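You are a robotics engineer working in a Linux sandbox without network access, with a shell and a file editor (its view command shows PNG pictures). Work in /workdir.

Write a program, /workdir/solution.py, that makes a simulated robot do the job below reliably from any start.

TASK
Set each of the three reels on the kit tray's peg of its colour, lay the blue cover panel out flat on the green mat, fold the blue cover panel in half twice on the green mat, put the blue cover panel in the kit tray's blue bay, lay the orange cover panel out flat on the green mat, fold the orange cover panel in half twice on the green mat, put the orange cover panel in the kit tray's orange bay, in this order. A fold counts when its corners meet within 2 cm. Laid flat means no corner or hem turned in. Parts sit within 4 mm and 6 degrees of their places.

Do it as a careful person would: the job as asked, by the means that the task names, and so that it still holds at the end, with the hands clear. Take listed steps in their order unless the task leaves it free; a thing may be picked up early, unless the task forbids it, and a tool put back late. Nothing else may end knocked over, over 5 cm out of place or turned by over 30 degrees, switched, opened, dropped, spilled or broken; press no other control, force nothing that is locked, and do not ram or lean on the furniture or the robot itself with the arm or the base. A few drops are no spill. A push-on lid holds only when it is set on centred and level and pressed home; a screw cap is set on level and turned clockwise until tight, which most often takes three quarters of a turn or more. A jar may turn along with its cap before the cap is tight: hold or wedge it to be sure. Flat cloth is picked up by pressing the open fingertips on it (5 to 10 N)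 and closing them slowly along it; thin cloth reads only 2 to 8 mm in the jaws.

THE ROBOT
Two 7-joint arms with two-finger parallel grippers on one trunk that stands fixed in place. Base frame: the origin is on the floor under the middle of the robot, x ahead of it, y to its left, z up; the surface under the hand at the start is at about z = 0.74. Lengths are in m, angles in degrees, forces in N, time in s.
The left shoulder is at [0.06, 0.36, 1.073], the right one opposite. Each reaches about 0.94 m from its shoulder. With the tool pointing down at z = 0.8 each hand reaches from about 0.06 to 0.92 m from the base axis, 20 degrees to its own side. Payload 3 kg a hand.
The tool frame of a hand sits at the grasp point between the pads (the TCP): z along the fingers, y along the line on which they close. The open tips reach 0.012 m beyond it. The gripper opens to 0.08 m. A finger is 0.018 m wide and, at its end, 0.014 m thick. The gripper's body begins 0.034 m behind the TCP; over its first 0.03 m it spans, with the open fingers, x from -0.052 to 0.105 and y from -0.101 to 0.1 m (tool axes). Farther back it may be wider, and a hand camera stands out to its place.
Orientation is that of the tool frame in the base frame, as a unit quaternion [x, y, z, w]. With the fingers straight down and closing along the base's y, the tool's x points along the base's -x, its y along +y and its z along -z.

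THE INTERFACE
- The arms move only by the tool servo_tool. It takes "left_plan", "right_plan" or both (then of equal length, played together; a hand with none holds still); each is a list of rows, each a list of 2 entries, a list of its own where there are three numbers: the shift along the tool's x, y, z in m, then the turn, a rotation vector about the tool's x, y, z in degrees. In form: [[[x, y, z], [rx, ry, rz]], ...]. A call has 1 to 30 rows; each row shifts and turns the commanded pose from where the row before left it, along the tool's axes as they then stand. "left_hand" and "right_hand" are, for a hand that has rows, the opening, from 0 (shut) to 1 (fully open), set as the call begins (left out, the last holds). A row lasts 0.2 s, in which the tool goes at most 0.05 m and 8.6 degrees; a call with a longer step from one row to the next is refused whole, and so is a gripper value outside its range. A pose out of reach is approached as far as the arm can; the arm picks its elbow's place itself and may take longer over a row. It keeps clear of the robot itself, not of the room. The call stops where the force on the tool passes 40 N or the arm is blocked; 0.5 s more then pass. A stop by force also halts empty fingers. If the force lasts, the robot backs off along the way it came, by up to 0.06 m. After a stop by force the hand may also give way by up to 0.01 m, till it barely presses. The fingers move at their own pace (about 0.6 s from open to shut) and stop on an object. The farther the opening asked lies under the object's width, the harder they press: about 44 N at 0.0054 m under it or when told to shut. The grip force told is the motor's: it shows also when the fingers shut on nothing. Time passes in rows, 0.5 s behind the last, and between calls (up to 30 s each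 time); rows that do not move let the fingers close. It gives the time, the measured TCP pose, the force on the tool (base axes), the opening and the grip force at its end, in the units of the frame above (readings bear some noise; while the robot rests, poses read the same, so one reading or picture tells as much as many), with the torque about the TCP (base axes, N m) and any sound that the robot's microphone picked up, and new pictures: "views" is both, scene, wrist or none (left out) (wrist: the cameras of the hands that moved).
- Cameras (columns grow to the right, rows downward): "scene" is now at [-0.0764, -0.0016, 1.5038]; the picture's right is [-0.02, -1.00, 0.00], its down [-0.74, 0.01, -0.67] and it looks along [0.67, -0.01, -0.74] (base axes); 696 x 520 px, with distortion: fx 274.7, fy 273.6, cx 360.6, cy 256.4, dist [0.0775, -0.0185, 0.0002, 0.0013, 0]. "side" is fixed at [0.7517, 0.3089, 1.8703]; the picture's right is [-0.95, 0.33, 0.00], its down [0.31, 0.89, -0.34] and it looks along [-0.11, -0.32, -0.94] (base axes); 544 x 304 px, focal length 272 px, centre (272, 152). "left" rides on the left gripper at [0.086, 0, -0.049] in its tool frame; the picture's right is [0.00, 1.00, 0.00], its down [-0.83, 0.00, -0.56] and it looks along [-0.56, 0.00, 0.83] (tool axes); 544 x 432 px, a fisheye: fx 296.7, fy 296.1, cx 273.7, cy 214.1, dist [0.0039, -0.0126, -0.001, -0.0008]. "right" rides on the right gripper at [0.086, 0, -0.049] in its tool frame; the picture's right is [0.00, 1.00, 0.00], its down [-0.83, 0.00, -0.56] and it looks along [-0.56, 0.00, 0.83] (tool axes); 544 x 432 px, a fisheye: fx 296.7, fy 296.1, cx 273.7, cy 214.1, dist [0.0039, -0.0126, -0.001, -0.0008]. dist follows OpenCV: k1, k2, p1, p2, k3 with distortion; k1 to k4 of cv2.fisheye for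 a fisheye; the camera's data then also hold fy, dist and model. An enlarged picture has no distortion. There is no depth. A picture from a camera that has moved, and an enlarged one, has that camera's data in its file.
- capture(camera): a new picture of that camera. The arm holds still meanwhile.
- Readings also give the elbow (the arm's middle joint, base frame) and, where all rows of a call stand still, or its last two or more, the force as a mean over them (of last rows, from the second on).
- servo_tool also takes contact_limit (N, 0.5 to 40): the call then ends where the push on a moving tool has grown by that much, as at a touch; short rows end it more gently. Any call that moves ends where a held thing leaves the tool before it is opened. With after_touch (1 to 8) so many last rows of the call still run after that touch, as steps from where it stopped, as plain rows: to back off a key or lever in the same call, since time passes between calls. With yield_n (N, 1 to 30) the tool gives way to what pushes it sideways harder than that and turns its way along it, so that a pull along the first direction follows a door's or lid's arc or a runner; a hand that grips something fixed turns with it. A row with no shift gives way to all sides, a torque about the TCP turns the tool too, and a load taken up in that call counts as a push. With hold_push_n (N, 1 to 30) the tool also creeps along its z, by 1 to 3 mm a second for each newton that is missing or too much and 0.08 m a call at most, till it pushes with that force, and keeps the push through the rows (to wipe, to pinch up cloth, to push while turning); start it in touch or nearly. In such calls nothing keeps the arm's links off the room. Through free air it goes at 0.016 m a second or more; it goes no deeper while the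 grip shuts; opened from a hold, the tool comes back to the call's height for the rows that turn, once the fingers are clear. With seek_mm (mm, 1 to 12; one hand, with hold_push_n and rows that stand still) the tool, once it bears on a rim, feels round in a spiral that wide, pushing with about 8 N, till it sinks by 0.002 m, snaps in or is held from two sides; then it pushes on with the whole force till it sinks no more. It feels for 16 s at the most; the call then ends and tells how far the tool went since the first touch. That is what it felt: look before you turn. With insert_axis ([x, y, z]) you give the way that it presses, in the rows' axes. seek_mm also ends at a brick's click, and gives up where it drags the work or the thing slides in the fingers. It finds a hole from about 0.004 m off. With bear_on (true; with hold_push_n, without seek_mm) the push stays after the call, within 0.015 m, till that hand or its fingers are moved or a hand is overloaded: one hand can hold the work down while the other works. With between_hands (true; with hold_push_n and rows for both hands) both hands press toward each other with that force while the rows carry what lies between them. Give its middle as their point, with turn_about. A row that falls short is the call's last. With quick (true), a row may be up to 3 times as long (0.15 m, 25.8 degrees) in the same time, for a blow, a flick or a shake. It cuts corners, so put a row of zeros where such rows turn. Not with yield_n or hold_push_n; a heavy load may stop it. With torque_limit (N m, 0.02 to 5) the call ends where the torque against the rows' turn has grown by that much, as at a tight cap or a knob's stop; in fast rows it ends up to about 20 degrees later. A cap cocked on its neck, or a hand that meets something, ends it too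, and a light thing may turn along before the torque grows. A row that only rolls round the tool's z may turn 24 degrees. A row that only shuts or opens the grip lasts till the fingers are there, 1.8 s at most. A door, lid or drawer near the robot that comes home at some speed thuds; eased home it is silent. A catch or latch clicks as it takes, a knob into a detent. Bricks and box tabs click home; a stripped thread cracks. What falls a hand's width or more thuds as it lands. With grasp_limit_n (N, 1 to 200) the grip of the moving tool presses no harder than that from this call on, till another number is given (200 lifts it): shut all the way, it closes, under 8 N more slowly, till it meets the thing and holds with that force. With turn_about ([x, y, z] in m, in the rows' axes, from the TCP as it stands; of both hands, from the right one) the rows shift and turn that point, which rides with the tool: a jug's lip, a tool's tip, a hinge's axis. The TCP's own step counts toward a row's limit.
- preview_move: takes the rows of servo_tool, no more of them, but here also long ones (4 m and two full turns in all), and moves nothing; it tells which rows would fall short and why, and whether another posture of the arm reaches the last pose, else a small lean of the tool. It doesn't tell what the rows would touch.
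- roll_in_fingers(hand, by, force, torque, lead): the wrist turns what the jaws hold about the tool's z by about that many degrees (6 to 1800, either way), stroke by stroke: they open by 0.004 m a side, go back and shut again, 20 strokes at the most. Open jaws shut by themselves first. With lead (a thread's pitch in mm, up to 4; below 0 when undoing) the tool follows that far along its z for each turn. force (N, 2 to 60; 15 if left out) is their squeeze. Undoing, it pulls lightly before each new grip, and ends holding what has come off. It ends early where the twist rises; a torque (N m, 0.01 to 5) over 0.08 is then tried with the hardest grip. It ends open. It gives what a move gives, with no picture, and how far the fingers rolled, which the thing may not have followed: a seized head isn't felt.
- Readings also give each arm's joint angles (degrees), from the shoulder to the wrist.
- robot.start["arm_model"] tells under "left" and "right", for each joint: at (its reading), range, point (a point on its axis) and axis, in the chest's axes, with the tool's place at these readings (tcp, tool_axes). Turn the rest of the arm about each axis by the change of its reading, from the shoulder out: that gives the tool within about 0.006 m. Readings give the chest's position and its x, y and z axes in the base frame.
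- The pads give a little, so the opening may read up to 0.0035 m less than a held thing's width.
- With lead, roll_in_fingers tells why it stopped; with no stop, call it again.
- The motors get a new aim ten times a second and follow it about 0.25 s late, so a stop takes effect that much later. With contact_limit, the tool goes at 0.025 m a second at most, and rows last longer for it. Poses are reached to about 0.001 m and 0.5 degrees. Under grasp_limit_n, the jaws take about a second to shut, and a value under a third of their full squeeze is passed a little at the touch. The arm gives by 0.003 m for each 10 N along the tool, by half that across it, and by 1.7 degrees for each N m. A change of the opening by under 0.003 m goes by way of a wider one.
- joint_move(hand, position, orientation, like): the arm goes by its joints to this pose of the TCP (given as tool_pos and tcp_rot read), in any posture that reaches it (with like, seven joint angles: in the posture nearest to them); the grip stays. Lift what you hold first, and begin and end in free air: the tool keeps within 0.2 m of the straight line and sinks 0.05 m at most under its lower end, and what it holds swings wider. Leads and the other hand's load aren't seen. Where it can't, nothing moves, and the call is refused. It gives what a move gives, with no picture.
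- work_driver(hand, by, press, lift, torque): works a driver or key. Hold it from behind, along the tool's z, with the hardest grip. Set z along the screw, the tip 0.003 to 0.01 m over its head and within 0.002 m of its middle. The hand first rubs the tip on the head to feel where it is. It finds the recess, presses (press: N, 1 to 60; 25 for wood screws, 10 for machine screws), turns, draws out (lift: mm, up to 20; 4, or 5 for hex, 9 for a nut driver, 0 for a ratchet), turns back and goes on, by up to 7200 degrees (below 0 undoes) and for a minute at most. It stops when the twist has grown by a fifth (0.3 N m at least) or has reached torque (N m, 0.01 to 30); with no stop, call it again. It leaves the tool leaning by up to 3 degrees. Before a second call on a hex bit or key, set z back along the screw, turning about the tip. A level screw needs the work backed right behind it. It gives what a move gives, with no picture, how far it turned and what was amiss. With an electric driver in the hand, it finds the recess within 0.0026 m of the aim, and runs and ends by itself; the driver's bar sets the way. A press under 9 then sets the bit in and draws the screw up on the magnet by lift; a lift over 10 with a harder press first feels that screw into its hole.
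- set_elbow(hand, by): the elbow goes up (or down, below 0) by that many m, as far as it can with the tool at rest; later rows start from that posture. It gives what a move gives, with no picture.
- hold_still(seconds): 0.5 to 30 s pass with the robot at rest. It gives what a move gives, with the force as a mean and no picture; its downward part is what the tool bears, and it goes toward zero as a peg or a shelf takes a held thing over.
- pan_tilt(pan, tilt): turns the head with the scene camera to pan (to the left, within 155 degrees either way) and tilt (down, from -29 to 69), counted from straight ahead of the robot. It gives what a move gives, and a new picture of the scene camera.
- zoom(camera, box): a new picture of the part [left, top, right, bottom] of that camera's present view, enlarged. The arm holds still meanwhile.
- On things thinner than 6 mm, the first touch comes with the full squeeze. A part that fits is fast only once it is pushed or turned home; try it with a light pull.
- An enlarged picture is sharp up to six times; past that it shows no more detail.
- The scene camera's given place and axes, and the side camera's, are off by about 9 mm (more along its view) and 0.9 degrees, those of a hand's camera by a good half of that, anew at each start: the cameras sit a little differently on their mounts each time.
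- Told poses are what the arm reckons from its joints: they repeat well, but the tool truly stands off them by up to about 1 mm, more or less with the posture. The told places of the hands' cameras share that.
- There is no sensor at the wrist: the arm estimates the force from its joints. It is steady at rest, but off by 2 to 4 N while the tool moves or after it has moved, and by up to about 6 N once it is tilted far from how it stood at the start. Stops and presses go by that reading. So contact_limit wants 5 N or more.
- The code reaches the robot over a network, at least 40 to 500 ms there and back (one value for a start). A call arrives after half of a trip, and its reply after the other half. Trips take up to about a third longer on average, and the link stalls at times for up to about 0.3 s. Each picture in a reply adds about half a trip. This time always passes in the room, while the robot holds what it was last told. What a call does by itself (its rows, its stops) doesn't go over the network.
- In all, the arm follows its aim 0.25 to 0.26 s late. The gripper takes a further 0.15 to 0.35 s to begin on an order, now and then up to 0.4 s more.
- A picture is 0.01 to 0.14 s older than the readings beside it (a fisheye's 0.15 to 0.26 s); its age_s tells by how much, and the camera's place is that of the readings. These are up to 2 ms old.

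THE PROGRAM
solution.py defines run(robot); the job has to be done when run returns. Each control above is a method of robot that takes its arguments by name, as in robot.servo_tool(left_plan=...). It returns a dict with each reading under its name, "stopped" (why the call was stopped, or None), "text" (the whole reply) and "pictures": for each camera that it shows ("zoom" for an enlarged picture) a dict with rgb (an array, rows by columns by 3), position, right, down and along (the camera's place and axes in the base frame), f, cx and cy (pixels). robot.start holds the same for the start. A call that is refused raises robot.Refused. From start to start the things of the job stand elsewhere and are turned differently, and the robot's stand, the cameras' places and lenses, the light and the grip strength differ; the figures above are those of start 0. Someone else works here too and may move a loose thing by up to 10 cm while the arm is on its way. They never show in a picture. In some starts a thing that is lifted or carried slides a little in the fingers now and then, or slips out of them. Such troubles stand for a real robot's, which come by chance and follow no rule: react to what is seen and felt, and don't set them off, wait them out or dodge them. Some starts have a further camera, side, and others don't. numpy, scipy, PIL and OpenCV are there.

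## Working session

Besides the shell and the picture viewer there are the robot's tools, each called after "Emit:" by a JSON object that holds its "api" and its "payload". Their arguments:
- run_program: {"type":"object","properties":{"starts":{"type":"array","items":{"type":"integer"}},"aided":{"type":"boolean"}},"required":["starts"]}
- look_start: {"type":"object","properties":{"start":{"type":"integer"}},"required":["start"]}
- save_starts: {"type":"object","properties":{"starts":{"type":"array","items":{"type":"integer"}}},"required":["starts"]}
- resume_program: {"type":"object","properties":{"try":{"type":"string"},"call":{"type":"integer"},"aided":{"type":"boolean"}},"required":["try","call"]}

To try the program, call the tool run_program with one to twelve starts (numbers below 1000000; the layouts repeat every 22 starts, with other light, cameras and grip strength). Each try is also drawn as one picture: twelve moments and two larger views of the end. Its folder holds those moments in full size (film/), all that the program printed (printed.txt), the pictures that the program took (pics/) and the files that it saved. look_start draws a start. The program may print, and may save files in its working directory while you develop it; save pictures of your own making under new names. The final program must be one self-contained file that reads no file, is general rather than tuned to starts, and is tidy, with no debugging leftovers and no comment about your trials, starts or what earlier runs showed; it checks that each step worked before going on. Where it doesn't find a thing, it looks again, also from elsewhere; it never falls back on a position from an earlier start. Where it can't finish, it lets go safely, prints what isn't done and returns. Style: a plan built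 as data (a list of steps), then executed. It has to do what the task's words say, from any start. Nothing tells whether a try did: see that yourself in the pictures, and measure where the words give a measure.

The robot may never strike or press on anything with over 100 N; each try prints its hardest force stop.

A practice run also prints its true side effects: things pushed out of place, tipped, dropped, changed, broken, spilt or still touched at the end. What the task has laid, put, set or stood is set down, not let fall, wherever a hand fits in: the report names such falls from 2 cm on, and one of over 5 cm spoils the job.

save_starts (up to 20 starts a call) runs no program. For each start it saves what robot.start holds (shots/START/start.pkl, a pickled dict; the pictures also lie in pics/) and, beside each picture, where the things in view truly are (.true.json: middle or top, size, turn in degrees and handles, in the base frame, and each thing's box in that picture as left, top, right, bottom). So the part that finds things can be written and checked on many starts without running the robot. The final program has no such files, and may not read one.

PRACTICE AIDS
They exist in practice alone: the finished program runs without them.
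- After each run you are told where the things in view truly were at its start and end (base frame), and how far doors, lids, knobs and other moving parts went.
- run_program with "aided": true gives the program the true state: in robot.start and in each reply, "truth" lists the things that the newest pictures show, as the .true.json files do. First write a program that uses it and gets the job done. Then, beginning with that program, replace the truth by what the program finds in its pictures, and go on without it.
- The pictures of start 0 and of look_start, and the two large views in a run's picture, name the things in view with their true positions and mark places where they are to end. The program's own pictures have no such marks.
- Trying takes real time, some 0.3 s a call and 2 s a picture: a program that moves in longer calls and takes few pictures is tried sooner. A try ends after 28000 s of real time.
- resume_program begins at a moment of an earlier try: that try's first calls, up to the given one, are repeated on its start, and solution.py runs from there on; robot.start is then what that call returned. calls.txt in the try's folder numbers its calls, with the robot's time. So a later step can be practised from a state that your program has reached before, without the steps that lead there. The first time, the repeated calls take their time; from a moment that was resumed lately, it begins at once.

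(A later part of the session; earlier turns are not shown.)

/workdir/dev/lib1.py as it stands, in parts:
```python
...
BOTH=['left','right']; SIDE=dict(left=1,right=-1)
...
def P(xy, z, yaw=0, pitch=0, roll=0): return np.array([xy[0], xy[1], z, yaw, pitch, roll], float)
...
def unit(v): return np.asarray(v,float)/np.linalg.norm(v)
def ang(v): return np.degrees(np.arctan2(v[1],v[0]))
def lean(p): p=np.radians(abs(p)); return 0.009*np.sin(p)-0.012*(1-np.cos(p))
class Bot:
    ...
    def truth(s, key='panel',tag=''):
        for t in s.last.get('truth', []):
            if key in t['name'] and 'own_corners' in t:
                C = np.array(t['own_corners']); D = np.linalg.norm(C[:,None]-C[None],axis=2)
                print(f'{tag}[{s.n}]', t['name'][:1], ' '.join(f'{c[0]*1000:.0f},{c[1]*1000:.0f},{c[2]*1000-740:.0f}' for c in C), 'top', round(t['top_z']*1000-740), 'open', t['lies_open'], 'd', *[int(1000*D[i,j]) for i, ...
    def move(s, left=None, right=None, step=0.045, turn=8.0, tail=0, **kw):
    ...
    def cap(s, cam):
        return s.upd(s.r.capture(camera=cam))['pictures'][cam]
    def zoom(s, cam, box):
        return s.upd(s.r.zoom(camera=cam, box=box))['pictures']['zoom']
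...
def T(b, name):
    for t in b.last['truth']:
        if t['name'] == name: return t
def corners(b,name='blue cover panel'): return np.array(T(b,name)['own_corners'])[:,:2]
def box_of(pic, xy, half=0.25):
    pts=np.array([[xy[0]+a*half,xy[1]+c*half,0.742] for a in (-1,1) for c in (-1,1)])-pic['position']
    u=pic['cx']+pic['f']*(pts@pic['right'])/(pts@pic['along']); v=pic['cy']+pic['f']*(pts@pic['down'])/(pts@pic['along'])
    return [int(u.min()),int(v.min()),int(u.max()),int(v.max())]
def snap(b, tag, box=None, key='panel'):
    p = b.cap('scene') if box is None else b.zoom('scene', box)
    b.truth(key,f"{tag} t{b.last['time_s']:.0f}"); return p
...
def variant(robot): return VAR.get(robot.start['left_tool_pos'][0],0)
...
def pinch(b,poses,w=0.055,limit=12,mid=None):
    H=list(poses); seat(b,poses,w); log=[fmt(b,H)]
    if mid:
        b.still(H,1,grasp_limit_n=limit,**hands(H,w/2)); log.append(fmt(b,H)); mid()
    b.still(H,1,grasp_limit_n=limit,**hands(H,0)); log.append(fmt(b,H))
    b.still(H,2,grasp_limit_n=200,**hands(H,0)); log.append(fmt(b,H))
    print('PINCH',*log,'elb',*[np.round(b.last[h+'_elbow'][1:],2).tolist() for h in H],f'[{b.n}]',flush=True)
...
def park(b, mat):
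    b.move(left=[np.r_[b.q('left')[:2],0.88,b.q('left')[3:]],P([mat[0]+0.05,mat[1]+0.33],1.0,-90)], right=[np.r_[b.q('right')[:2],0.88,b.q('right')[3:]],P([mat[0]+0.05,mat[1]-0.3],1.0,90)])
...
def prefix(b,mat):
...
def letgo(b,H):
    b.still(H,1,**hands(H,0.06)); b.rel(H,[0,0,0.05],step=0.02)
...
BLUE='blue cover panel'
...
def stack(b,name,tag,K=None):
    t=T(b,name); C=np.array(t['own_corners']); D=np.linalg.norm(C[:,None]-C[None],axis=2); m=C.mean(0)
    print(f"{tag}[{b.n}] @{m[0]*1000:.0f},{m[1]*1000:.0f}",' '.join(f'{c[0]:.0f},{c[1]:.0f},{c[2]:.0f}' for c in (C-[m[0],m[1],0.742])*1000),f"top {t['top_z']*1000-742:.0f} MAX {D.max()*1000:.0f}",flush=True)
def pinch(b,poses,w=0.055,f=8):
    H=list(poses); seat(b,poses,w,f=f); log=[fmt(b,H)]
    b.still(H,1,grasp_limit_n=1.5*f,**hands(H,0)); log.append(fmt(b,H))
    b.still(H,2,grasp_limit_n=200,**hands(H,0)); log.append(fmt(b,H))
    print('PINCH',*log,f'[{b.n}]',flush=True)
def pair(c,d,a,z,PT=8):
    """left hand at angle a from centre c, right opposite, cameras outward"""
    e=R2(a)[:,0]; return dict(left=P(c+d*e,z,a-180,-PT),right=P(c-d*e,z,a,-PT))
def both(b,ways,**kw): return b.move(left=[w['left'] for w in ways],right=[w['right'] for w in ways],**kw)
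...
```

Emit:
{"api": "run_program", "payload": {"starts": [18,40,62,84,106,128,150,172,194,216,238,260], "aided": true}}

```text
start 18: the program ran to its end; ended at 134 s after 75 calls; force stops 0; side effects: none; picture: runs/039_start18/film.png
truly, at the start (base frame, m): kit tray middle [0.573, -0.461, 0.775], turned 93.0 degrees; orange thread reel middle [0.721, -0.237, 0.765], turned -95.0 degrees; blue thread reel middle [0.789, -0.08, 0.765], turned 156.0 degrees; elastic reel middle [0.707, -0.064, 0.757], turned -94.0 degrees; blue cover panel middle [0.401, 0.231, 0.738], its own corners [[0.272, 0.398, 0.693], [0.281, 0.058, 0.713], [0.547, 0.068, 0.742], [0.524, 0.409, 0.741]], 98% lying open; green mat top [0.49, -0.085, 0.742], turned -90.0 degrees; kit tray's blue bay top [0.688, -0.454, 0.744], turned 93.0 degrees; orange cover panel middle [0.664, 0.266, 0.741], its own corners [[0.789, 0.074, 0.74], [0.827, 0.413, 0.74], [0.548, 0.452, 0.741], [0.51, 0.113, 0.743]], 100% lying open; kit tray's orange bay top [0.458, -0.467, 0.744], turned 93.0 degrees
truly, at the end (base frame, m): kit tray middle [0.573, -0.461, 0.775], turned 93.0 degrees; orange thread reel middle [0.721, -0.237, 0.765], turned -95.0 degrees; blue thread reel middle [0.789, -0.08, 0.765], turned 156.0 degrees; elastic reel middle [0.707, -0.064, 0.757], turned -94.0 degrees; blue cover panel middle [0.649, -0.44, 0.763], its own corners [[0.67, -0.454, 0.746], [0.646, -0.401, 0.744], [0.571, -0.361, 0.767], [0.545, -0.421, 0.766]], 27% lying open; green mat top [0.49, -0.085, 0.742], turned -90.0 degrees; kit tray's blue bay top [0.688, -0.454, 0.744], turned 93.0 degrees; orange cover panel middle [0.788, 0.346, 0.74], its own corners [[0.911, 0.153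, 0.74], [0.952, 0.492, 0.74], [0.673, 0.533, 0.738], [0.632, 0.195, 0.74]], 100% lying open; kit tray's orange bay top [0.458, -0.467, 0.744], turned 93.0 degrees
truly, parts that move: top grey cabinet drawer slides from 0 (shut) to 315 (open) mm: 0 at the start, 0 to 0 on the way, 0 at the end; second grey cabinet drawer slides from 0 (shut) to 315 (open) mm: 0 at the start, 0 to 0 on the way, 0 at the end
variant 0
PINCH 54.8:11:6.9/55.1:8:6.4 1.9:11:6.8/1.9:6:6.5 1.9:10:6.8/1.6:8:6.5 [33]
fold1 t80[40] b 624,135,0 623,132,1 341,134,0 341,126,0 top 20 open 0.52 d 3 282 8 283 283 282
PINCH 55.6:7:5.4/54.5:6:6.9 1.9:7:5.4/2.2:8:7.5 1.9:7:5.4/1.9:8:7.5 [47]
pinched[49] b 617,130,0 598,133,0 376,146,0 345,123,0 top 38 open 0.44 d 19 222 38 272 241 253
hang[51] @460,-1 51,-12,0 21,10,29 -13,47,57 -58,-45,0 top 171 MAX 117
held[53] @446,-20 59,-18,0 -6,30,0 9,68,0 -61,-78,3 top 50 MAX 162
fold2[57] @446,-18 57,-22,0 -6,28,0 10,73,0 -62,-79,0 top 56 MAX 168
SCOOP 49:6 39:5 29:6 19:4 10:5 2:5 w=1.9 [69]
scooped[70] @446,-19 57,-22,0 -5,29,0 11,73,1 -62,-78,0 top 55 MAX 168
in bay[75] @608,-409 62,-45,4 38,8,2 -37,48,25 -63,-12,24 top 70 MAX 137

start 40: the program ran to its end; ended at 130 s after 75 calls; force stops 0; side effects: none; picture: runs/039_start40/film.png
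truly, at the start (base frame, m): kit tray middle [0.573, -0.461, 0.775], turned 93.0 degrees; orange thread reel middle [0.721, -0.237, 0.765], turned -95.0 degrees; blue thread reel middle [0.789, -0.08, 0.765], turned 156.0 degrees; elastic reel middle [0.707, -0.064, 0.757], turned -94.0 degrees; blue cover panel middle [0.401, 0.231, 0.738], its own corners [[0.272, 0.398, 0.693], [0.281, 0.058, 0.713], [0.547, 0.068, 0.742], [0.524, 0.409, 0.741]], 98% lying open; green mat top [0.49, -0.085, 0.742], turned -90.0 degrees; kit tray's blue bay top [0.688, -0.454, 0.744], turned 93.0 degrees; orange cover panel middle [0.664, 0.266, 0.741], its own corners [[0.789, 0.074, 0.74], [0.827, 0.413, 0.74], [0.548, 0.452, 0.741], [0.51, 0.113, 0.743]], 100% lying open; kit tray's orange bay top [0.458, -0.467, 0.744], turned 93.0 degrees
truly, at the end (base frame, m): kit tray middle [0.573, -0.461, 0.775], turned 93.0 degrees; orange thread reel middle [0.721, -0.237, 0.765], turned -95.0 degrees; blue thread reel middle [0.789, -0.08, 0.765], turned 156.0 degrees; elastic reel middle [0.707, -0.064, 0.757], turned -94.0 degrees; blue cover panel middle [0.653, -0.444, 0.764], its own corners [[0.668, -0.458, 0.744], [0.618, -0.398, 0.744], [0.622, -0.331, 0.781], [0.598, -0.454, 0.77]], 23% lying open; green mat top [0.49, -0.085, 0.742], turned -90.0 degrees; kit tray's blue bay top [0.688, -0.454, 0.744], turned 93.0 degrees; orange cover panel middle [0.788, 0.346, 0.74], its own corners [[0.911, 0.152, 0.74], [0.951, 0.492, 0.74], [0.672, 0.532, 0.739], [0.632, 0.194, 0.74]], 100% lying open; kit tray's orange bay top [0.458, -0.467, 0.744], turned 93.0 degrees
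truly, parts that move: top grey cabinet drawer slides from 0 (shut) to 315 (open) mm: 0 at the start, 0 to 0 on the way, 0 at the end; second grey cabinet drawer slides from 0 (shut) to 315 (open) mm: 0 at the start, 0 to 0 on the way, 0 at the end
variant 1
PINCH 55.0:9:6.5/55.0:7:6.5 1.9:8:6.3/2.1:6:6.5 1.8:8:6.4/1.9:6:6.5 [35]
fold1 t80[42] b 615,136,0 612,132,1 331,125,1 333,112,2 top 17 open 0.51 d 5 281 13 283 284 279
PINCH 54.9:9:6.1/53.9:6:6.6 2.1:8:6.1/2.5:6:6.8 1.9:9:6.1/2.2:4:6.8 [48]
pinched[50] b 611,117,2 586,124,2 362,137,0 334,106,2 top 56 open 0.43 d 25 224 41 277 249 252
hang[52] @476,-24 66,-64,0 -6,42,39 -36,64,62 -24,-42,0 top 168 MAX 175
held[54] @466,-27 47,-68,0 -14,45,0 -11,69,0 -22,-46,1 top 55 MAX 149
fold2[58] @465,-27 48,-68,0 -13,45,0 -13,68,0 -21,-45,0 top 43 MAX 149
SCOOP 49:6 39:5 30:5 20:6 w=1.8 [69]
scooped[70] @466,-26 47,-68,0 -13,46,0 -11,68,0 -22,-46,0 top 45 MAX 149
in bay[75] @626,-410 42,-48,2 -8,12,2 -4,79,39 -28,-44,28 top 64 MAX 140

start 62: the program ran to its end; ended at 135 s after 79 calls; force stops 0; side effects: none; picture: runs/039_start62/film.png
truly, at the start (base frame, m): kit tray middle [0.573, -0.461, 0.775], turned 93.0 degrees; orange thread reel middle [0.721, -0.237, 0.765], turned -95.0 degrees; blue thread reel middle [0.789, -0.08, 0.765], turned 156.0 degrees; elastic reel middle [0.707, -0.064, 0.757], turned -94.0 degrees; blue cover panel middle [0.401, 0.231, 0.738], its own corners [[0.272, 0.398, 0.693], [0.281, 0.058, 0.713], [0.547, 0.068, 0.742], [0.524, 0.409, 0.741]], 98% lying open; green mat top [0.49, -0.085, 0.742], turned -90.0 degrees; kit tray's blue bay top [0.688, -0.454, 0.744], turned 93.0 degrees; orange cover panel middle [0.664, 0.266, 0.741], its own corners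 [[0.789, 0.074, 0.74], [0.827, 0.413, 0.74], [0.548, 0.452, 0.741], [0.51, 0.113, 0.743]], 100% lying open; kit tray's orange bay top [0.458, -0.467, 0.744], turned 93.0 degrees
truly, at the end (base frame, m): kit tray middle [0.573, -0.461, 0.775], turned 93.0 degrees; orange thread reel middle [0.721, -0.237, 0.765], turned -95.0 degrees; blue thread reel middle [0.789, -0.08, 0.765], turned 156.0 degrees; elastic reel middle [0.707, -0.064, 0.757], turned -94.0 degrees; blue cover panel middle [0.665, -0.45, 0.762], its own corners [[0.659, -0.425, 0.744], [0.606, -0.386, 0.745], [0.622, -0.343, 0.761], [0.567, -0.451, 0.812]], 26% lying open; green mat top [0.49, -0.085, 0.742], turned -90.0 degrees; kit tray's blue bay top [0.688, -0.454, 0.744], turned 93.0 degrees; orange cover panel middle [0.788, 0.345, 0.74], its own corners [[0.911, 0.152, 0.74], [0.952, 0.491, 0.74], [0.673, 0.531, 0.739], [0.632, 0.193, 0.74]], 100% lying open; kit tray's orange bay top [0.458, -0.467, 0.744], turned 93.0 degrees
truly, parts that move: top grey cabinet drawer slides from 0 (shut) to 315 (open) mm: 0 at the start, 0 to 0 on the way, 0 at the end; second grey cabinet drawer slides from 0 (shut) to 315 (open) mm: 0 at the start, 0 to 0 on the way, 0 at the end
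variant 2
PINCH 55.1:8:6.5/55.1:8:6.0 1.9:6:6.8/1.9:6:6.1 1.9:5:6.7/1.9:7:6.2 [34]
fold1 t79[41] b 616,136,0 613,131,1 332,127,3 334,116,2 top 17 open 0.52 d 5 281 11 282 284 279
PINCH 44.5:8:5.8/44.8:8:7.0 1.9:6:5.8/4.6:5:6.5 1.9:6:5.8/3.4:8:6.5 [50]
pinched[52] b 614,129,0 594,127,1 354,129,2 334,107,2 top 55 open 0.45 d 20 240 29 280 260 260
hang[54] @466,-9 42,-4,0 23,26,31 -14,28,27 -52,-50,0 top 170 MAX 111
held[56] @442,-11 37,-7,2 2,23,0 -3,43,7 -36,-59,0 top 47 MAX 108
fold2[60] @442,-9 35,-9,0 1,22,0 2,50,2 -37,-62,0 top 44 MAX 119
SCOOP 49:8 39:7 29:8 20:10 9:6 2:4 w=2.3 [73]
scooped[74] @446,-7 30,-11,0 1,22,0 12,54,4 -42,-64,0 top 42 MAX 130
in bay[79] @613,-401 46,-24,2 -7,15,3 9,58,19 -46,-50,70 top 70 MAX 131

start 84: the program ran to its end; ended at 142 s after 74 calls; force stops 0; side effects: none; picture: runs/039_start84/film.png
truly, at the start (base frame, m): kit tray middle [0.573, -0.461, 0.775], turned 93.0 degrees; orange thread reel middle [0.721, -0.237, 0.765], turned -95.0 degrees; blue thread reel middle [0.789, -0.08, 0.765], turned 156.0 degrees; elastic reel middle [0.707, -0.064, 0.757], turned -94.0 degrees; blue cover panel middle [0.401, 0.231, 0.738], its own corners [[0.272, 0.398, 0.693], [0.281, 0.058, 0.713], [0.547, 0.068, 0.742], [0.524, 0.409, 0.741]], 98% lying open; green mat top [0.49, -0.085, 0.742], turned -90.0 degrees; kit tray's blue bay top [0.688, -0.454, 0.744], turned 93.0 degrees; orange cover panel middle [0.664, 0.266, 0.741], its own corners [[0.789, 0.074, 0.74], [0.827, 0.413, 0.74], [0.548, 0.452, 0.741], [0.51, 0.113, 0.743]], 100% lying open; kit tray's orange bay top [0.458, -0.467, 0.744], turned 93.0 degrees
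truly, at the end (base frame, m): kit tray middle [0.573, -0.461, 0.775], turned 93.0 degrees; orange thread reel middle [0.721, -0.237, 0.765], turned -95.0 degrees; blue thread reel middle [0.789, -0.08, 0.765], turned 156.0 degrees; elastic reel middle [0.707, -0.064, 0.757], turned -94.0 degrees; blue cover panel middle [0.658, -0.447, 0.761], its own corners [[0.61, -0.381, 0.744], [0.611, -0.366, 0.744], [0.59, -0.35, 0.769], [0.643, -0.452, 0.744]], 25% lying open; green mat top [0.49, -0.085, 0.742], turned -90.0 degrees; kit tray's blue bay top [0.688, -0.454, 0.744], turned 93.0 degrees; orange cover panel middle [0.788, 0.345, 0.74], its own corners [[0.912, 0.151, 0.74], [0.952, 0.49, 0.74], [0.673, 0.531, 0.74], [0.633, 0.193, 0.74]], 100% lying open; kit tray's orange bay top [0.458, -0.467, 0.744], turned 93.0 degrees
truly, parts that move: top grey cabinet drawer slides from 0 (shut) to 315 (open) mm: 0 at the start, 0 to 0 on the way, 0 at the end; second grey cabinet drawer slides from 0 (shut) to 315 (open) mm: 0 at the start, 0 to 0 on the way, 0 at the end
variant 3
PINCH 54.9:7:6.7/54.9:8:7.1 1.8:7:6.6/1.8:7:7.1 1.8:6:6.6/1.8:7:7.1 [33]
fold1 t85[40] b 623,136,0 623,134,1 341,137,1 341,130,0 top 18 open 0.53 d 2 282 7 282 282 282
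PINCH 44.7:8:5.9/44.4:7:7.8 2.1:7:5.9/5.1:7:7.7 1.8:8:5.9/3.9:6:7.7 [47]
pinched[49] b 619,132,0 604,128,1 363,141,0 348,126,0 top 57 open 0.44 d 15 241 21 271 256 256
hang[51] @460,-8 26,8,0 17,29,31 -34,17,36 -11,-55,0 top 167 MAX 94
held[53] @448,-9 11,3,0 -5,24,8 -10,38,10 4,-64,0 top 55 MAX 103
fold2[57] @449,-7 10,1,0 -6,23,5 -7,42,6 3,-66,0 top 38 MAX 109
SCOOP 49:8 40:5 30:5 20:6 w=3.6 [68]
scooped[69] @451,-5 9,-1,0 -8,22,5 -3,48,6 1,-68,0 top 38 MAX 116
in bay[74] @613,-387 -3,6,2 -2,21,2 -23,37,27 30,-65,2 top 53 MAX 118

start 106: the program ran to its end; ended at 172 s after 78 calls; force stops 2, the hardest at 40 N; side effects: none; picture: runs/039_start106/film.png
truly, at the start (base frame, m): kit tray middle [0.573, -0.461, 0.775], turned 93.0 degrees; orange thread reel middle [0.721, -0.237, 0.765], turned -95.0 degrees; blue thread reel middle [0.789, -0.08, 0.765], turned 156.0 degrees; elastic reel middle [0.707, -0.064, 0.757], turned -94.0 degrees; blue cover panel middle [0.401, 0.231, 0.738], its own corners [[0.272, 0.398, 0.693], [0.281, 0.058, 0.713], [0.547, 0.068, 0.742], [0.524, 0.409, 0.741]], 98% lying open; green mat top [0.49, -0.085, 0.742], turned -90.0 degrees; kit tray's blue bay top [0.688, -0.454, 0.744], turned 93.0 degrees; orange cover panel middle [0.664, 0.266, 0.741], its own corners [[0.789, 0.074, 0.74], [0.827, 0.413, 0.74], [0.548, 0.452, 0.741], [0.51, 0.113, 0.743]], 100% lying open; kit tray's orange bay top [0.458, -0.467, 0.744], turned 93.0 degrees
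truly, at the end (base frame, m): kit tray middle [0.573, -0.461, 0.775], turned 93.0 degrees; orange thread reel middle [0.721, -0.237, 0.765], turned -95.0 degrees; blue thread reel middle [0.789, -0.08, 0.765], turned 156.0 degrees; elastic reel middle [0.707, -0.064, 0.757], turned -94.0 degrees; blue cover panel middle [0.641, -0.432, 0.768], its own corners [[0.573, -0.363, 0.802], [0.614, -0.389, 0.769], [0.585, -0.347, 0.772], [0.534, -0.416, 0.768]], 22% lying open; green mat top [0.49, -0.085, 0.742], turned -90.0 degrees; kit tray's blue bay top [0.688, -0.454, 0.744], turned 93.0 degrees; orange cover panel middle [0.788, 0.346, 0.74], its own corners [[0.911, 0.152, 0.74], [0.951, 0.492, 0.74], [0.672, 0.532, 0.739], [0.632, 0.194, 0.74]], 100% lying open; kit tray's orange bay top [0.458, -0.467, 0.744], turned 93.0 degrees
truly, parts that move: top grey cabinet drawer slides from 0 (shut) to 315 (open) mm: 0 at the start, 0 to 0 on the way, 0 at the end; second grey cabinet drawer slides from 0 (shut) to 315 (open) mm: 0 at the start, 0 to 0 on the way, 0 at the end
variant 4
PINCH 55.0:8:6.7/54.9:7:6.7 1.8:9:6.7/2.0:7:6.7 1.8:7:6.7/2.0:6:6.7 [33]
fold1 t94[40] b 613,133,0 612,130,1 331,129,3 332,110,2 top 19 open 0.52 d 3 281 19 281 282 280
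PINCH 55.1:13:5.6/54.6:7:7.2 2.1:27:5.8/4.0:-1:7.7! 2.0:6:6.1/3.6:0:7.4 [49]
pinched[51] b 612,127,0 591,126,1 362,134,0 334,104,2 top 50 open 0.45 d 21 229 41 278 250 257
hang[53] @479,-15 41,-20,0 16,34,44 -21,37,42 -36,-50,0 top 172 MAX 108
held[55] @464,-17 24,-20,0 6,23,0 -13,55,6 -16,-57,0 top 46 MAX 112
fold2[59] @464,-14 23,-22,0 6,20,0 -11,60,4 -16,-58,0 top 42 MAX 119
SCOOP 48:8 39:6 30:7 20:8 10:8 2:8 w=2.1 [72]
scooped[73] @465,-15 22,-22,0 6,20,0 -10,61,4 -17,-59,0 top 41 MAX 120
in bay[78] @576,-379 -4,16,60 37,-10,27 8,32,30 -42,-37,26 top 77 MAX 86

start 128: the program ran to its end; ended at 138 s after 75 calls; force stops 0; side effects: none; picture: runs/039_start128/film.png
truly, at the start (base frame, m): kit tray middle [0.573, -0.461, 0.775], turned 93.0 degrees; orange thread reel middle [0.721, -0.237, 0.765], turned -95.0 degrees; blue thread reel middle [0.789, -0.08, 0.765], turned 156.0 degrees; elastic reel middle [0.707, -0.064, 0.757], turned -94.0 degrees; blue cover panel middle [0.401, 0.231, 0.738], its own corners [[0.272, 0.398, 0.693], [0.281, 0.058, 0.713], [0.547, 0.068, 0.742], [0.524, 0.409, 0.741]], 98% lying open; green mat top [0.49, -0.085, 0.742], turned -90.0 degrees; kit tray's blue bay top [0.688, -0.454, 0.744], turned 93.0 degrees; orange cover panel middle [0.664, 0.266, 0.741], its own corners [[0.789, 0.074, 0.74], [0.827, 0.413, 0.74], [0.548, 0.452, 0.741], [0.51, 0.113, 0.743]], 100% lying open; kit tray's orange bay top [0.458, -0.467, 0.744], turned 93.0 degrees
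truly, at the end (base frame, m): kit tray middle [0.573, -0.461, 0.775], turned 93.0 degrees; orange thread reel middle [0.721, -0.237, 0.765], turned -95.0 degrees; blue thread reel middle [0.789, -0.08, 0.765], turned 156.0 degrees; elastic reel middle [0.707, -0.064, 0.757], turned -94.0 degrees; blue cover panel middle [0.652, -0.439, 0.761], its own corners [[0.64, -0.396, 0.744], [0.652, -0.394, 0.745], [0.606, -0.332, 0.76], [0.538, -0.443, 0.826]], 31% lying open; green mat top [0.49, -0.085, 0.742], turned -90.0 degrees; kit tray's blue bay top [0.688, -0.454, 0.744], turned 93.0 degrees; orange cover panel middle [0.788, 0.346, 0.74], its own corners [[0.913, 0.153, 0.74], [0.952, 0.492, 0.74], [0.672, 0.532, 0.739], [0.634, 0.193, 0.74]], 100% lying open; kit tray's orange bay top [0.458, -0.467, 0.744], turned 93.0 degrees
truly, parts that move: top grey cabinet drawer slides from 0 (shut) to 315 (open) mm: 0 at the start, 0 to 0 on the way, 0 at the end; second grey cabinet drawer slides from 0 (shut) to 315 (open) mm: 0 at the start, 0 to 0 on the way, 0 at the end
variant 5
PINCH 55.1:6:6.6/55.1:8:6.4 1.8:5:6.6/2.1:8:6.4 1.8:8:6.5/2.1:8:6.4 [32]
fold1 t80[39] b 616,136,0 616,131,1 335,125,3 335,114,2 top 17 open 0.51 d 5 281 11 281 281 281
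PINCH 55.4:29:5.8/54.9:10:7.0 2.1:14:6.0/2.1:7:6.9 2.1:14:6.0/2.1:4:7.1 [48]
pinched[50] b 615,125,0 593,129,0 365,134,0 336,103,2 top 49 open 0.46 d 22 228 42 279 250 258
hang[52] @473,-11 34,-26,0 9,21,34 -13,57,59 -32,-51,0 top 172 MAX 125
held[54] @450,-13 12,-16,0 -7,11,0 3,57,0 -7,-51,0 top 38 MAX 108
fold2[58] @450,-12 12,-18,0 -7,10,0 2,60,0 -7,-53,0 top 33 MAX 113
SCOOP 49:7 40:5 29:5 20:5 w=2.6 [69]
scooped[70] @450,-9 11,-18,0 -5,12,0 0,59,0 -7,-54,0 top 41 MAX 113
in bay[75] @609,-391 31,-5,2 43,-3,3 -3,59,18 -71,-52,84 top 84 MAX 148

start 150: the program ran to its end; ended at 98 s after 50 calls; force stops 0; side effects: sk blue is still touched; picture: runs/039_start150/film.png
truly, at the start (base frame, m): kit tray middle [0.573, -0.46, 0.775], turned 93.0 degrees; orange thread reel middle [0.721, -0.237, 0.765], turned -95.0 degrees; blue thread reel middle [0.789, -0.08, 0.765], turned 156.0 degrees; elastic reel middle [0.707, -0.064, 0.757], turned -94.0 degrees; blue cover panel middle [0.401, 0.231, 0.738], its own corners [[0.272, 0.398, 0.693], [0.281, 0.058, 0.713], [0.547, 0.069, 0.742], [0.524, 0.409, 0.741]], 98% lying open; green mat top [0.49, -0.085, 0.742], turned -90.0 degrees; kit tray's blue bay top [0.689, -0.454, 0.744], turned 93.0 degrees; orange cover panel middle [0.664, 0.266, 0.741], its own corners [[0.789, 0.074, 0.74], [0.827, 0.413, 0.74], [0.547, 0.452, 0.741], [0.51, 0.113, 0.743]], 100% lying open; kit tray's orange bay top [0.458, -0.467, 0.744], turned 93.0 degrees
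truly, at the end (base frame, m): kit tray middle [0.573, -0.46, 0.775], turned 93.0 degrees; orange thread reel middle [0.721, -0.237, 0.765], turned -95.0 degrees; blue thread reel middle [0.789, -0.08, 0.765], turned 156.0 degrees; elastic reel middle [0.707, -0.064, 0.757], turned -94.0 degrees; blue cover panel middle [0.468, 0.143, 0.747], its own corners [[0.613, 0.135, 0.74], [0.58, 0.265, 0.74], [0.368, 0.298, 0.74], [0.334, 0.117, 0.742]], 63% lying open; green mat top [0.49, -0.085, 0.742], turned -90.0 degrees; kit tray's blue bay top [0.689, -0.454, 0.744], turned 93.0 degrees; orange cover panel middle [0.789, 0.345, 0.74], its own corners [[0.912, 0.151, 0.74], [0.952, 0.49, 0.74], [0.673, 0.53, 0.74], [0.633, 0.193, 0.74]], 100% lying open; kit tray's orange bay top [0.458, -0.467, 0.744], turned 93.0 degrees
truly, parts that move: top grey cabinet drawer slides from 0 (shut) to 315 (open) mm: 0 at the start, 0 to 0 on the way, 0 at the end; second grey cabinet drawer slides from 0 (shut) to 315 (open) mm: 0 at the start, 0 to 0 on the way, 0 at the end
variant 6
PINCH 55.0:6:6.3/55.0:8:6.9 2.0:6:6.4/2.3:6:6.9 2.0:7:6.4/2.0:6:6.9 [33]
fold1 t82[40] b 615,134,0 613,130,1 332,125,0 334,115,2 top 17 open 0.52 d 4 281 10 281 283 279
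PINCH 54.6:6:5.9 2.3:6:6.0 2.3:7:6.0 [47]
dragged[49] b 613,135,0 580,265,0 368,298,0 334,117,2 top 36 open 0.63 d 134 214 184 279 294 287
SHORT right [ 4.7500e-01  8.1000e-02  8.4300e-01  9.2371e+01 -7.7090e+00 -2.4400e-01] [ 0.474  0.121  0.835 92.445 -8.     0.   ] ['right hand out of reach, approached as far as the arm can: row 4 (row 4: the arm would meet the other arm; short by 0.004 m and 0.0 degrees)', "right joints allow a turn about the tool's z of: [40.0, -10.0]"]

start 172: the program ran to its end; ended at 114 s after 53 calls; force stops 0; side effects: sk blue is still touched; picture: runs/039_start172/film.png
truly, at the start (base frame, m): kit tray middle [0.573, -0.461, 0.775], turned 93.0 degrees; orange thread reel middle [0.721, -0.237, 0.765], turned -95.0 degrees; blue thread reel middle [0.789, -0.08, 0.765], turned 156.0 degrees; elastic reel middle [0.707, -0.064, 0.757], turned -94.0 degrees; blue cover panel middle [0.401, 0.231, 0.738], its own corners [[0.272, 0.398, 0.693], [0.281, 0.058, 0.713], [0.547, 0.068, 0.742], [0.524, 0.409, 0.741]], 98% lying open; green mat top [0.49, -0.085, 0.742], turned -90.0 degrees; kit tray's blue bay top [0.688, -0.454, 0.744], turned 93.0 degrees; orange cover panel middle [0.664, 0.266, 0.741], its own corners [[0.789, 0.074, 0.74], [0.827, 0.413, 0.74], [0.548, 0.452, 0.741], [0.51, 0.113, 0.743]], 100% lying open; kit tray's orange bay top [0.458, -0.467, 0.744], turned 93.0 degrees
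truly, at the end (base frame, m): kit tray middle [0.573, -0.461, 0.775], turned 93.0 degrees; orange thread reel middle [0.721, -0.237, 0.765], turned -95.0 degrees; blue thread reel middle [0.789, -0.08, 0.765], turned 156.0 degrees; elastic reel middle [0.707, -0.064, 0.757], turned -94.0 degrees; blue cover panel middle [0.474, 0.141, 0.745], its own corners [[0.615, 0.138, 0.74], [0.595, 0.277, 0.74], [0.363, 0.292, 0.74], [0.338, 0.117, 0.741]], 67% lying open; green mat top [0.49, -0.085, 0.742], turned -90.0 degrees; kit tray's blue bay top [0.688, -0.454, 0.744], turned 93.0 degrees; orange cover panel middle [0.789, 0.346, 0.74], its own corners [[0.913, 0.152, 0.74], [0.952, 0.492, 0.74], [0.673, 0.532, 0.739], [0.634, 0.193, 0.74]], 100% lying open; kit tray's orange bay top [0.458, -0.467, 0.744], turned 93.0 degrees
truly, parts that move: top grey cabinet drawer slides from 0 (shut) to 315 (open) mm: 0 at the start, 0 to 0 on the way, 0 at the end; second grey cabinet drawer slides from 0 (shut) to 315 (open) mm: 0 at the start, 0 to 0 on the way, 0 at the end
variant 7
PINCH 55.0:7:6.6/55.0:7:6.7 2.0:5:6.5/3.5:8:6.8 1.8:6:6.5/3.5:8:6.8 [35]
fold1 t92[42] b 619,136,0 618,132,1 336,124,2 337,116,2 top 17 open 0.51 d 4 282 8 282 283 281
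PINCH 54.8:9:6.0 2.0:7:5.9 1.8:8:5.9 [50]
dragged[52] b 615,138,0 595,277,0 363,292,0 338,117,1 top 24 open 0.67 d 140 232 176 277 295 302
SHORT right [ 4.8000e-01  8.0000e-02  8.4300e-01  9.2928e+01 -7.7100e+00 -4.6000e-02] [ 0.478  0.122  0.835 92.842 -8.     0.   ] ['right hand out of reach, approached as far as the arm can: row 4 (row 4: the arm would meet the other arm; short by 0.005 m and 0.0 degrees)', "right joints allow a turn about the tool's z of: [30.0, -20.0]"]

start 194: the program ran to its end; ended at 157 s after 84 calls; force stops 0; side effects: none; picture: runs/039_start194/film.png
truly, at the start (base frame, m): kit tray middle [0.573, -0.46, 0.775], turned 93.0 degrees; orange thread reel middle [0.721, -0.237, 0.765], turned -95.0 degrees; blue thread reel middle [0.789, -0.08, 0.765], turned 156.0 degrees; elastic reel middle [0.707, -0.064, 0.757], turned -94.0 degrees; blue cover panel middle [0.401, 0.231, 0.738], its own corners [[0.272, 0.398, 0.693], [0.281, 0.058, 0.713], [0.547, 0.069, 0.742], [0.524, 0.409, 0.741]], 98% lying open; green mat top [0.49, -0.085, 0.742], turned -90.0 degrees; kit tray's blue bay top [0.689, -0.454, 0.744], turned 93.0 degrees; orange cover panel middle [0.664, 0.266, 0.741], its own corners [[0.789, 0.074, 0.74], [0.827, 0.413, 0.74], [0.547, 0.452, 0.741], [0.51, 0.113, 0.743]], 100% lying open; kit tray's orange bay top [0.458, -0.467, 0.744], turned 93.0 degrees
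truly, at the end (base frame, m): kit tray middle [0.573, -0.46, 0.775], turned 93.0 degrees; orange thread reel middle [0.721, -0.237, 0.765], turned -95.0 degrees; blue thread reel middle [0.789, -0.08, 0.765], turned 156.0 degrees; elastic reel middle [0.707, -0.064, 0.757], turned -94.0 degrees; blue cover panel middle [0.651, -0.412, 0.766], its own corners [[0.634, -0.349, 0.748], [0.647, -0.361, 0.745], [0.649, -0.362, 0.744], [0.578, -0.374, 0.772]], 19% lying open; green mat top [0.49, -0.085, 0.742], turned -90.0 degrees; kit tray's blue bay top [0.689, -0.454, 0.744], turned 93.0 degrees; orange cover panel middle [0.788, 0.347, 0.74], its own corners [[0.911, 0.152, 0.74], [0.953, 0.491, 0.74], [0.674, 0.534, 0.737], [0.632, 0.195, 0.74]], 100% lying open; kit tray's orange bay top [0.458, -0.467, 0.744], turned 93.0 degrees
truly, parts that move: top grey cabinet drawer slides from 0 (shut) to 315 (open) mm: 0 at the start, 0 to 0 on the way, 0 at the end; second grey cabinet drawer slides from 0 (shut) to 315 (open) mm: 0 at the start, 0 to 0 on the way, 0 at the end
variant 8
PINCH 55.0:9:6.5/54.8:7:6.8 1.8:9:6.5/1.8:7:6.8 1.8:8:6.6/1.6:6:6.9 [36]
fold1 t89[43] b 625,137,0 625,134,1 342,137,0 343,133,0 top 16 open 0.53 d 3 283 4 282 283 282
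PINCH 45.4:9:5.1 1.8:7:5.2 1.8:8:5.2 [49]
dragged[51] b 620,141,0 607,284,0 359,290,0 349,137,0 top 23 open 0.68 d 143 248 153 271 300 296
PINCH 44.8:6:5.3 9.6:8:5.4 6.4:7:6.1 [57]
pinched[59] b 618,144,0 609,273,0 358,281,0 359,145,0 top 32 open 0.62 d 129 251 136 259 293 280
hang[61] @467,-46 32,-21,0 4,70,33 -8,73,28 -27,-121,0 top 169 MAX 197
held[63] @462,-54 70,-25,0 -15,78,0 -23,81,1 -31,-134,0 top 49 MAX 215
fold2[67] @463,-52 69,-27,1 -16,76,0 -22,85,0 -32,-136,0 top 50 MAX 221
SCOOP 48:8 40:6 30:5 20:8 9:8 2:9 w=1.6 [78]
scooped[79] @463,-54 68,-25,0 -12,80,0 -13,88,0 -43,-143,0 top 45 MAX 232
in bay[84] @627,-362 7,13,6 20,1,3 22,-0,2 -49,-12,30 top 65 MAX 77

start 216: the program ran to its end; ended at 99 s after 52 calls; force stops 0; side effects: sk blue is still touched; picture: runs/039_start216/film.png
truly, at the start (base frame, m): kit tray middle [0.573, -0.461, 0.775], turned 93.0 degrees; orange thread reel middle [0.721, -0.237, 0.765], turned -95.0 degrees; blue thread reel middle [0.789, -0.08, 0.765], turned 156.0 degrees; elastic reel middle [0.707, -0.064, 0.757], turned -94.0 degrees; blue cover panel middle [0.401, 0.231, 0.738], its own corners [[0.272, 0.398, 0.693], [0.281, 0.058, 0.713], [0.547, 0.068, 0.742], [0.524, 0.409, 0.741]], 98% lying open; green mat top [0.49, -0.085, 0.742], turned -90.0 degrees; kit tray's blue bay top [0.688, -0.454, 0.744], turned 93.0 degrees; orange cover panel middle [0.664, 0.266, 0.741], its own corners [[0.789, 0.074, 0.74], [0.827, 0.413, 0.74], [0.548, 0.452, 0.741], [0.51, 0.113, 0.743]], 100% lying open; kit tray's orange bay top [0.458, -0.467, 0.744], turned 93.0 degrees
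truly, at the end (base frame, m): kit tray middle [0.573, -0.461, 0.775], turned 93.0 degrees; orange thread reel middle [0.721, -0.237, 0.765], turned -95.0 degrees; blue thread reel middle [0.789, -0.08, 0.765], turned 156.0 degrees; elastic reel middle [0.707, -0.064, 0.757], turned -94.0 degrees; blue cover panel middle [0.476, 0.144, 0.744], its own corners [[0.618, 0.138, 0.74], [0.604, 0.282, 0.74], [0.357, 0.289, 0.74], [0.343, 0.126, 0.74]], 69% lying open; green mat top [0.49, -0.085, 0.742], turned -90.0 degrees; kit tray's blue bay top [0.688, -0.454, 0.744], turned 93.0 degrees; orange cover panel middle [0.787, 0.346, 0.74], its own corners [[0.911, 0.153, 0.74], [0.95, 0.493, 0.74], [0.671, 0.532, 0.739], [0.632, 0.194, 0.74]], 100% lying open; kit tray's orange bay top [0.458, -0.467, 0.744], turned 93.0 degrees
truly, parts that move: top grey cabinet drawer slides from 0 (shut) to 315 (open) mm: 0 at the start, 0 to 0 on the way, 0 at the end; second grey cabinet drawer slides from 0 (shut) to 315 (open) mm: 0 at the start, 0 to 0 on the way, 0 at the end
variant 9
PINCH 55.1:7:6.4/55.1:7:6.1 1.9:8:6.5/1.9:7:6.1 1.9:7:6.5/1.9:8:6.1 [35]
fold1 t83[42] b 623,135,0 624,133,1 341,136,0 341,124,0 top 21 open 0.53 d 2 283 12 282 282 283
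PINCH 44.3:8:5.6 1.9:7:5.3 1.9:7:5.3 [49]
dragged[51] b 618,138,0 604,281,0 357,289,0 343,126,0 top 24 open 0.69 d 143 247 163 275 301 303
SHORT right [ 4.8300e-01  8.7000e-02  8.4300e-01  9.0733e+01 -7.7040e+00 -3.2000e-02] [ 0.482  0.127  0.835 90.811 -8.     0.   ] ['right hand out of reach, approached as far as the arm can: row 4 (row 4: the arm would meet the other arm; short by 0.004 m and 0.0 degrees)', "right joints allow a turn about the tool's z of: [30.0, -10.0]"]

start 238: the program ran to its end; ended at 98 s after 52 calls; force stops 1, the hardest at 40 N; side effects: sk blue is still touched; picture: runs/039_start238/film.png
truly, at the start (base frame, m): kit tray middle [0.573, -0.461, 0.775], turned 93.0 degrees; orange thread reel middle [0.721, -0.237, 0.765], turned -95.0 degrees; blue thread reel middle [0.789, -0.08, 0.765], turned 156.0 degrees; elastic reel middle [0.707, -0.064, 0.757], turned -94.0 degrees; blue cover panel middle [0.401, 0.231, 0.738], its own corners [[0.272, 0.398, 0.693], [0.281, 0.058, 0.713], [0.547, 0.068, 0.742], [0.524, 0.409, 0.741]], 98% lying open; green mat top [0.49, -0.085, 0.742], turned -90.0 degrees; kit tray's blue bay top [0.688, -0.454, 0.744], turned 93.0 degrees; orange cover panel middle [0.664, 0.266, 0.741], its own corners [[0.789, 0.074, 0.74], [0.827, 0.413, 0.74], [0.548, 0.452, 0.741], [0.51, 0.113, 0.743]], 100% lying open; kit tray's orange bay top [0.458, -0.467, 0.744], turned 93.0 degrees
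truly, at the end (base frame, m): kit tray middle [0.573, -0.461, 0.775], turned 93.0 degrees; orange thread reel middle [0.721, -0.237, 0.765], turned -95.0 degrees; blue thread reel middle [0.789, -0.08, 0.765], turned 156.0 degrees; elastic reel middle [0.707, -0.064, 0.757], turned -94.0 degrees; blue cover panel middle [0.469, 0.138, 0.745], its own corners [[0.613, 0.136, 0.74], [0.59, 0.281, 0.74], [0.343, 0.277, 0.74], [0.334, 0.113, 0.742]], 69% lying open; green mat top [0.49, -0.085, 0.742], turned -90.0 degrees; kit tray's blue bay top [0.688, -0.454, 0.744], turned 93.0 degrees; orange cover panel middle [0.788, 0.345, 0.74], its own corners [[0.911, 0.152, 0.74], [0.951, 0.491, 0.74], [0.672, 0.531, 0.74], [0.632, 0.193, 0.74]], 100% lying open; kit tray's orange bay top [0.458, -0.467, 0.744], turned 93.0 degrees
truly, parts that move: top grey cabinet drawer slides from 0 (shut) to 315 (open) mm: 0 at the start, 0 to 0 on the way, 0 at the end; second grey cabinet drawer slides from 0 (shut) to 315 (open) mm: 0 at the start, 0 to 0 on the way, 0 at the end
variant 10
PINCH 55.0:6:6.4/55.0:6:6.3 1.8:5:6.4/2.1:7:6.6 1.8:6:6.4/1.8:7:6.5 [35]
fold1 t82[42] b 615,135,0 614,132,1 332,125,1 334,112,2 top 19 open 0.52 d 3 282 13 281 283 280
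PINCH 55.4:15:6.1 1.8:27:5.8 1.8:0:6.9! [49]
dragged[51] b 613,136,0 590,280,0 343,277,0 334,113,2 top 27 open 0.69 d 145 247 164 279 304 305
SHORT right [ 4.7600e-01  8.3000e-02  8.4200e-01  9.2672e+01 -8.1860e+00  1.0900e-01] [ 0.474  0.121  0.835 93.05  -8.     0.   ] ['right hand out of reach, approached as far as the arm can: row 5 (row 5: the arm would meet the other arm; short by 0.038 m and 0.0 degrees)', "right joints allow a turn about the tool's z of: [30.0, -20.0]", 'stops so far: 1, the hardest at 40 N']

start 260: the program ran to its end; ended at 111 s after 51 calls; force stops 0; side effects: sk blue is still touched; picture: runs/039_start260/film.png
truly, at the start (base frame, m): kit tray middle [0.573, -0.461, 0.775], turned 93.0 degrees; orange thread reel middle [0.721, -0.237, 0.765], turned -95.0 degrees; blue thread reel middle [0.789, -0.08, 0.765], turned 156.0 degrees; elastic reel middle [0.707, -0.064, 0.757], turned -94.0 degrees; blue cover panel middle [0.401, 0.231, 0.738], its own corners [[0.272, 0.398, 0.693], [0.281, 0.058, 0.713], [0.547, 0.068, 0.742], [0.524, 0.409, 0.741]], 98% lying open; green mat top [0.49, -0.085, 0.742], turned -90.0 degrees; kit tray's blue bay top [0.688, -0.454, 0.744], turned 93.0 degrees; orange cover panel middle [0.664, 0.266, 0.741], its own corners [[0.789, 0.074, 0.74], [0.827, 0.413, 0.74], [0.548, 0.452, 0.741], [0.51, 0.113, 0.743]], 100% lying open; kit tray's orange bay top [0.458, -0.467, 0.744], turned 93.0 degrees
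truly, at the end (base frame, m): kit tray middle [0.573, -0.461, 0.775], turned 93.0 degrees; orange thread reel middle [0.721, -0.237, 0.765], turned -95.0 degrees; blue thread reel middle [0.789, -0.08, 0.765], turned 156.0 degrees; elastic reel middle [0.707, -0.064, 0.757], turned -94.0 degrees; blue cover panel middle [0.469, 0.144, 0.745], its own corners [[0.612, 0.137, 0.74], [0.571, 0.29, 0.74], [0.366, 0.296, 0.74], [0.336, 0.117, 0.741]], 65% lying open; green mat top [0.49, -0.085, 0.742], turned -90.0 degrees; kit tray's blue bay top [0.688, -0.454, 0.744], turned 93.0 degrees; orange cover panel middle [0.788, 0.345, 0.74], its own corners [[0.912, 0.151, 0.74], [0.952, 0.491, 0.74], [0.673, 0.531, 0.74], [0.633, 0.193, 0.74]], 100% lying open; kit tray's orange bay top [0.458, -0.467, 0.744], turned 93.0 degrees
truly, parts that move: top grey cabinet drawer slides from 0 (shut) to 315 (open) mm: 0 at the start, 0 to 0 on the way, 0 at the end; second grey cabinet drawer slides from 0 (shut) to 315 (open) mm: 0 at the start, 0 to 0 on the way, 0 at the end
variant 11
PINCH 55.1:6:6.5/55.1:6:6.2 2.1:7:6.4/2.1:4:6.2 1.8:5:6.4/1.8:4:6.3 [34]
fold1 t92[41] b 615,135,0 612,130,1 331,125,0 334,114,2 top 17 open 0.52 d 5 281 11 281 284 278
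PINCH 55.1:15:6.0 2.1:11:6.0 2.1:13:6.0 [48]
dragged[50] b 612,137,0 571,289,0 367,295,0 336,117,1 top 24 open 0.65 d 157 204 180 276 291 291
SHORT right [ 4.7400e-01  8.1000e-02  8.4300e-01  9.2605e+01 -7.7110e+00 -6.8000e-02] [ 0.473  0.121  0.835 92.649 -8.     0.   ] ['right hand out of reach, approached as far as the arm can: row 4 (row 4: the arm would meet the other arm; short by 0.004 m and 0.0 degrees)', "right joints allow a turn about the tool's z of: [30.0, 0.0]"]
```

```bash
cd /workdir
cat > dev/e14.py <<'EOF'
def fold1(b,mat,an=0.002,af=0.003,PT=8,name=BLUE,cy=0.07):
    C=corners(b,name); C=C[np.argsort(C[:,0])]; N=C[:2].mean(0); F=C[2:].mean(0); e=unit(F-N); n=np.array([-e[1],e[0]])
    R=F-0.006*e+af*n; L=N+0.024*e+an*n; d=np.linalg.norm(L-R)/2; z=0.7553+lean(PT); c=(L+R)/2; a=ang(L-R)%360
    both(b,[pair(c,d+0.02,a-20,0.87)])
    pinch(b,pair(c,d,a,z))
    end=mat+[0.008,cy-0.07]
    both(b,[pair(c,d,a,0.80)]+[pair(end+[0,y],d,180,z) for y,z in [(0.07,0.915),(0.21,0.92),(0.17,0.885),(0.04,0.78),(0,0.765)]],step=0.025)
    letgo(b,BOTH)
    both(b,[pair(end,d,180,0.88),pair(end+[0.03,0.03],0.27,90,0.98)])
def centre(b,mat,box,inset,w,pitch,name=BLUE):
    h='right'
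    C=corners(b,name); C=C[np.argsort(C[:,0])]; A=C[:2].mean(0); B=C[2:].mean(0); M=(A+B)/2; u=unit(B-A); n=np.array([-u[1],u[0]]); a=ang(n)
    Q=M-n*(0.166-inset)
    b.move(right=[P(Q,0.87,a)]); pinch(b,{h:P(Q,0.756,a)},w); b.zoom(h,[130,150,414,432]); b.truth(name,'pinched')
    b.move(right=[P(Q,0.80,a),P(Q+n*0.02,0.90,a,pitch*0.6)],step=0.02); b.zoom('scene',box)
    b.move(right=[P(Q+n*0.04,0.99,a,pitch)],step=0.02)
    for k in range(2):
        end=mat+[0.13,0.03]
        b.move(right=[P(end-[0.15,0],0.995,90,pitch)],step=0.025); b.zoom('scene',box); stack(b,name,'hang')
        b.move(right=[P(end-[x,0],z,90,pitch) for x,z in [(0.27,0.97),(0.23,0.93),(0.05,0.79),(0,0.772)]],step=0.025)
        b.zoom('scene',box); stack(b,name,'held')
        if k==0: b.move(right=[P(end-[0.08,0],0.90,90,pitch)],step=0.025)
    letgo(b,[h]); park(b,mat); b.zoom('scene',box); stack(b,name,'fold2')
def strip(b,mat,box,PS,line,name=BLUE):
    C=corners(b,name); K=C[np.argsort(C[:,0])]; A=K[:2].mean(0); B=K[2:].mean(0); M=(A+B)/2; u=unit(B-A); n=np.array([-u[1],u[0]]); a=ang(n)
    out=((C[[1,2]]-M)@n).mean(); off=0.009*np.cos(np.radians(PS))-0.012*np.sin(np.radians(PS))
    S=M+n*(out+0.0065-line-off); Q=M-n*0.156; c=(S+Q)/2; d=np.linalg.norm(S-Q)/2
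    both(b,[pair(c,d+0.04,a,0.87,PS)])
    pinch(b,dict(left=P(S,0.7553+lean(PS),a-180,-PS),right=P(Q,0.756+lean(3),a,-3)))
    b.zoom('left',[130,150,414,432]); b.truth(name,'pinched')
    end=mat+[0.07,0.03]
    both(b,[pair(c,d,a,0.80,PS/2),pair(c,d,a,0.90,PS/2),pair(end-[0.1,0],d,90,0.91,PS/2)],step=0.025); b.zoom('scene',box); stack(b,name,'hang')
    both(b,[pair(end-[x,0],d,90,z,PS/2) for x,z in [(0.18,0.89),(0.145,0.86),(0.035,0.778),(0,0.766)]],step=0.025)
    b.zoom('scene',box); stack(b,name,'held')
    letgo(b,BOTH); both(b,[pair(end,d,90,0.88),pair(end,0.3,90,0.98)]); b.zoom('scene',box); stack(b,name,'fold2')
def run(robot):
    V=variant(robot); print('variant',V)
    b = Bot(robot); mat=np.array(T(b,'green mat')['top'][:2]); BOX=box_of(robot.start['pictures']['scene'],mat+[0,0.03],0.21)
    prefix(b,mat); b.cap('scene')
    fold1(b,mat)
    snap(b,'fold1',BOX,BLUE)
    if V<8: centre(b,mat,BOX,[0.006,0.014][V%2],[0.055,0.04][V//2%2],[32,12][V//4])
    else: strip(b,mat,BOX,[8,12][V%2],0.004)
EOF
cat dev/lib1.py dev/e14.py > solution.py; python3 -m py_compile solution.py
```

```text
(no output)
```

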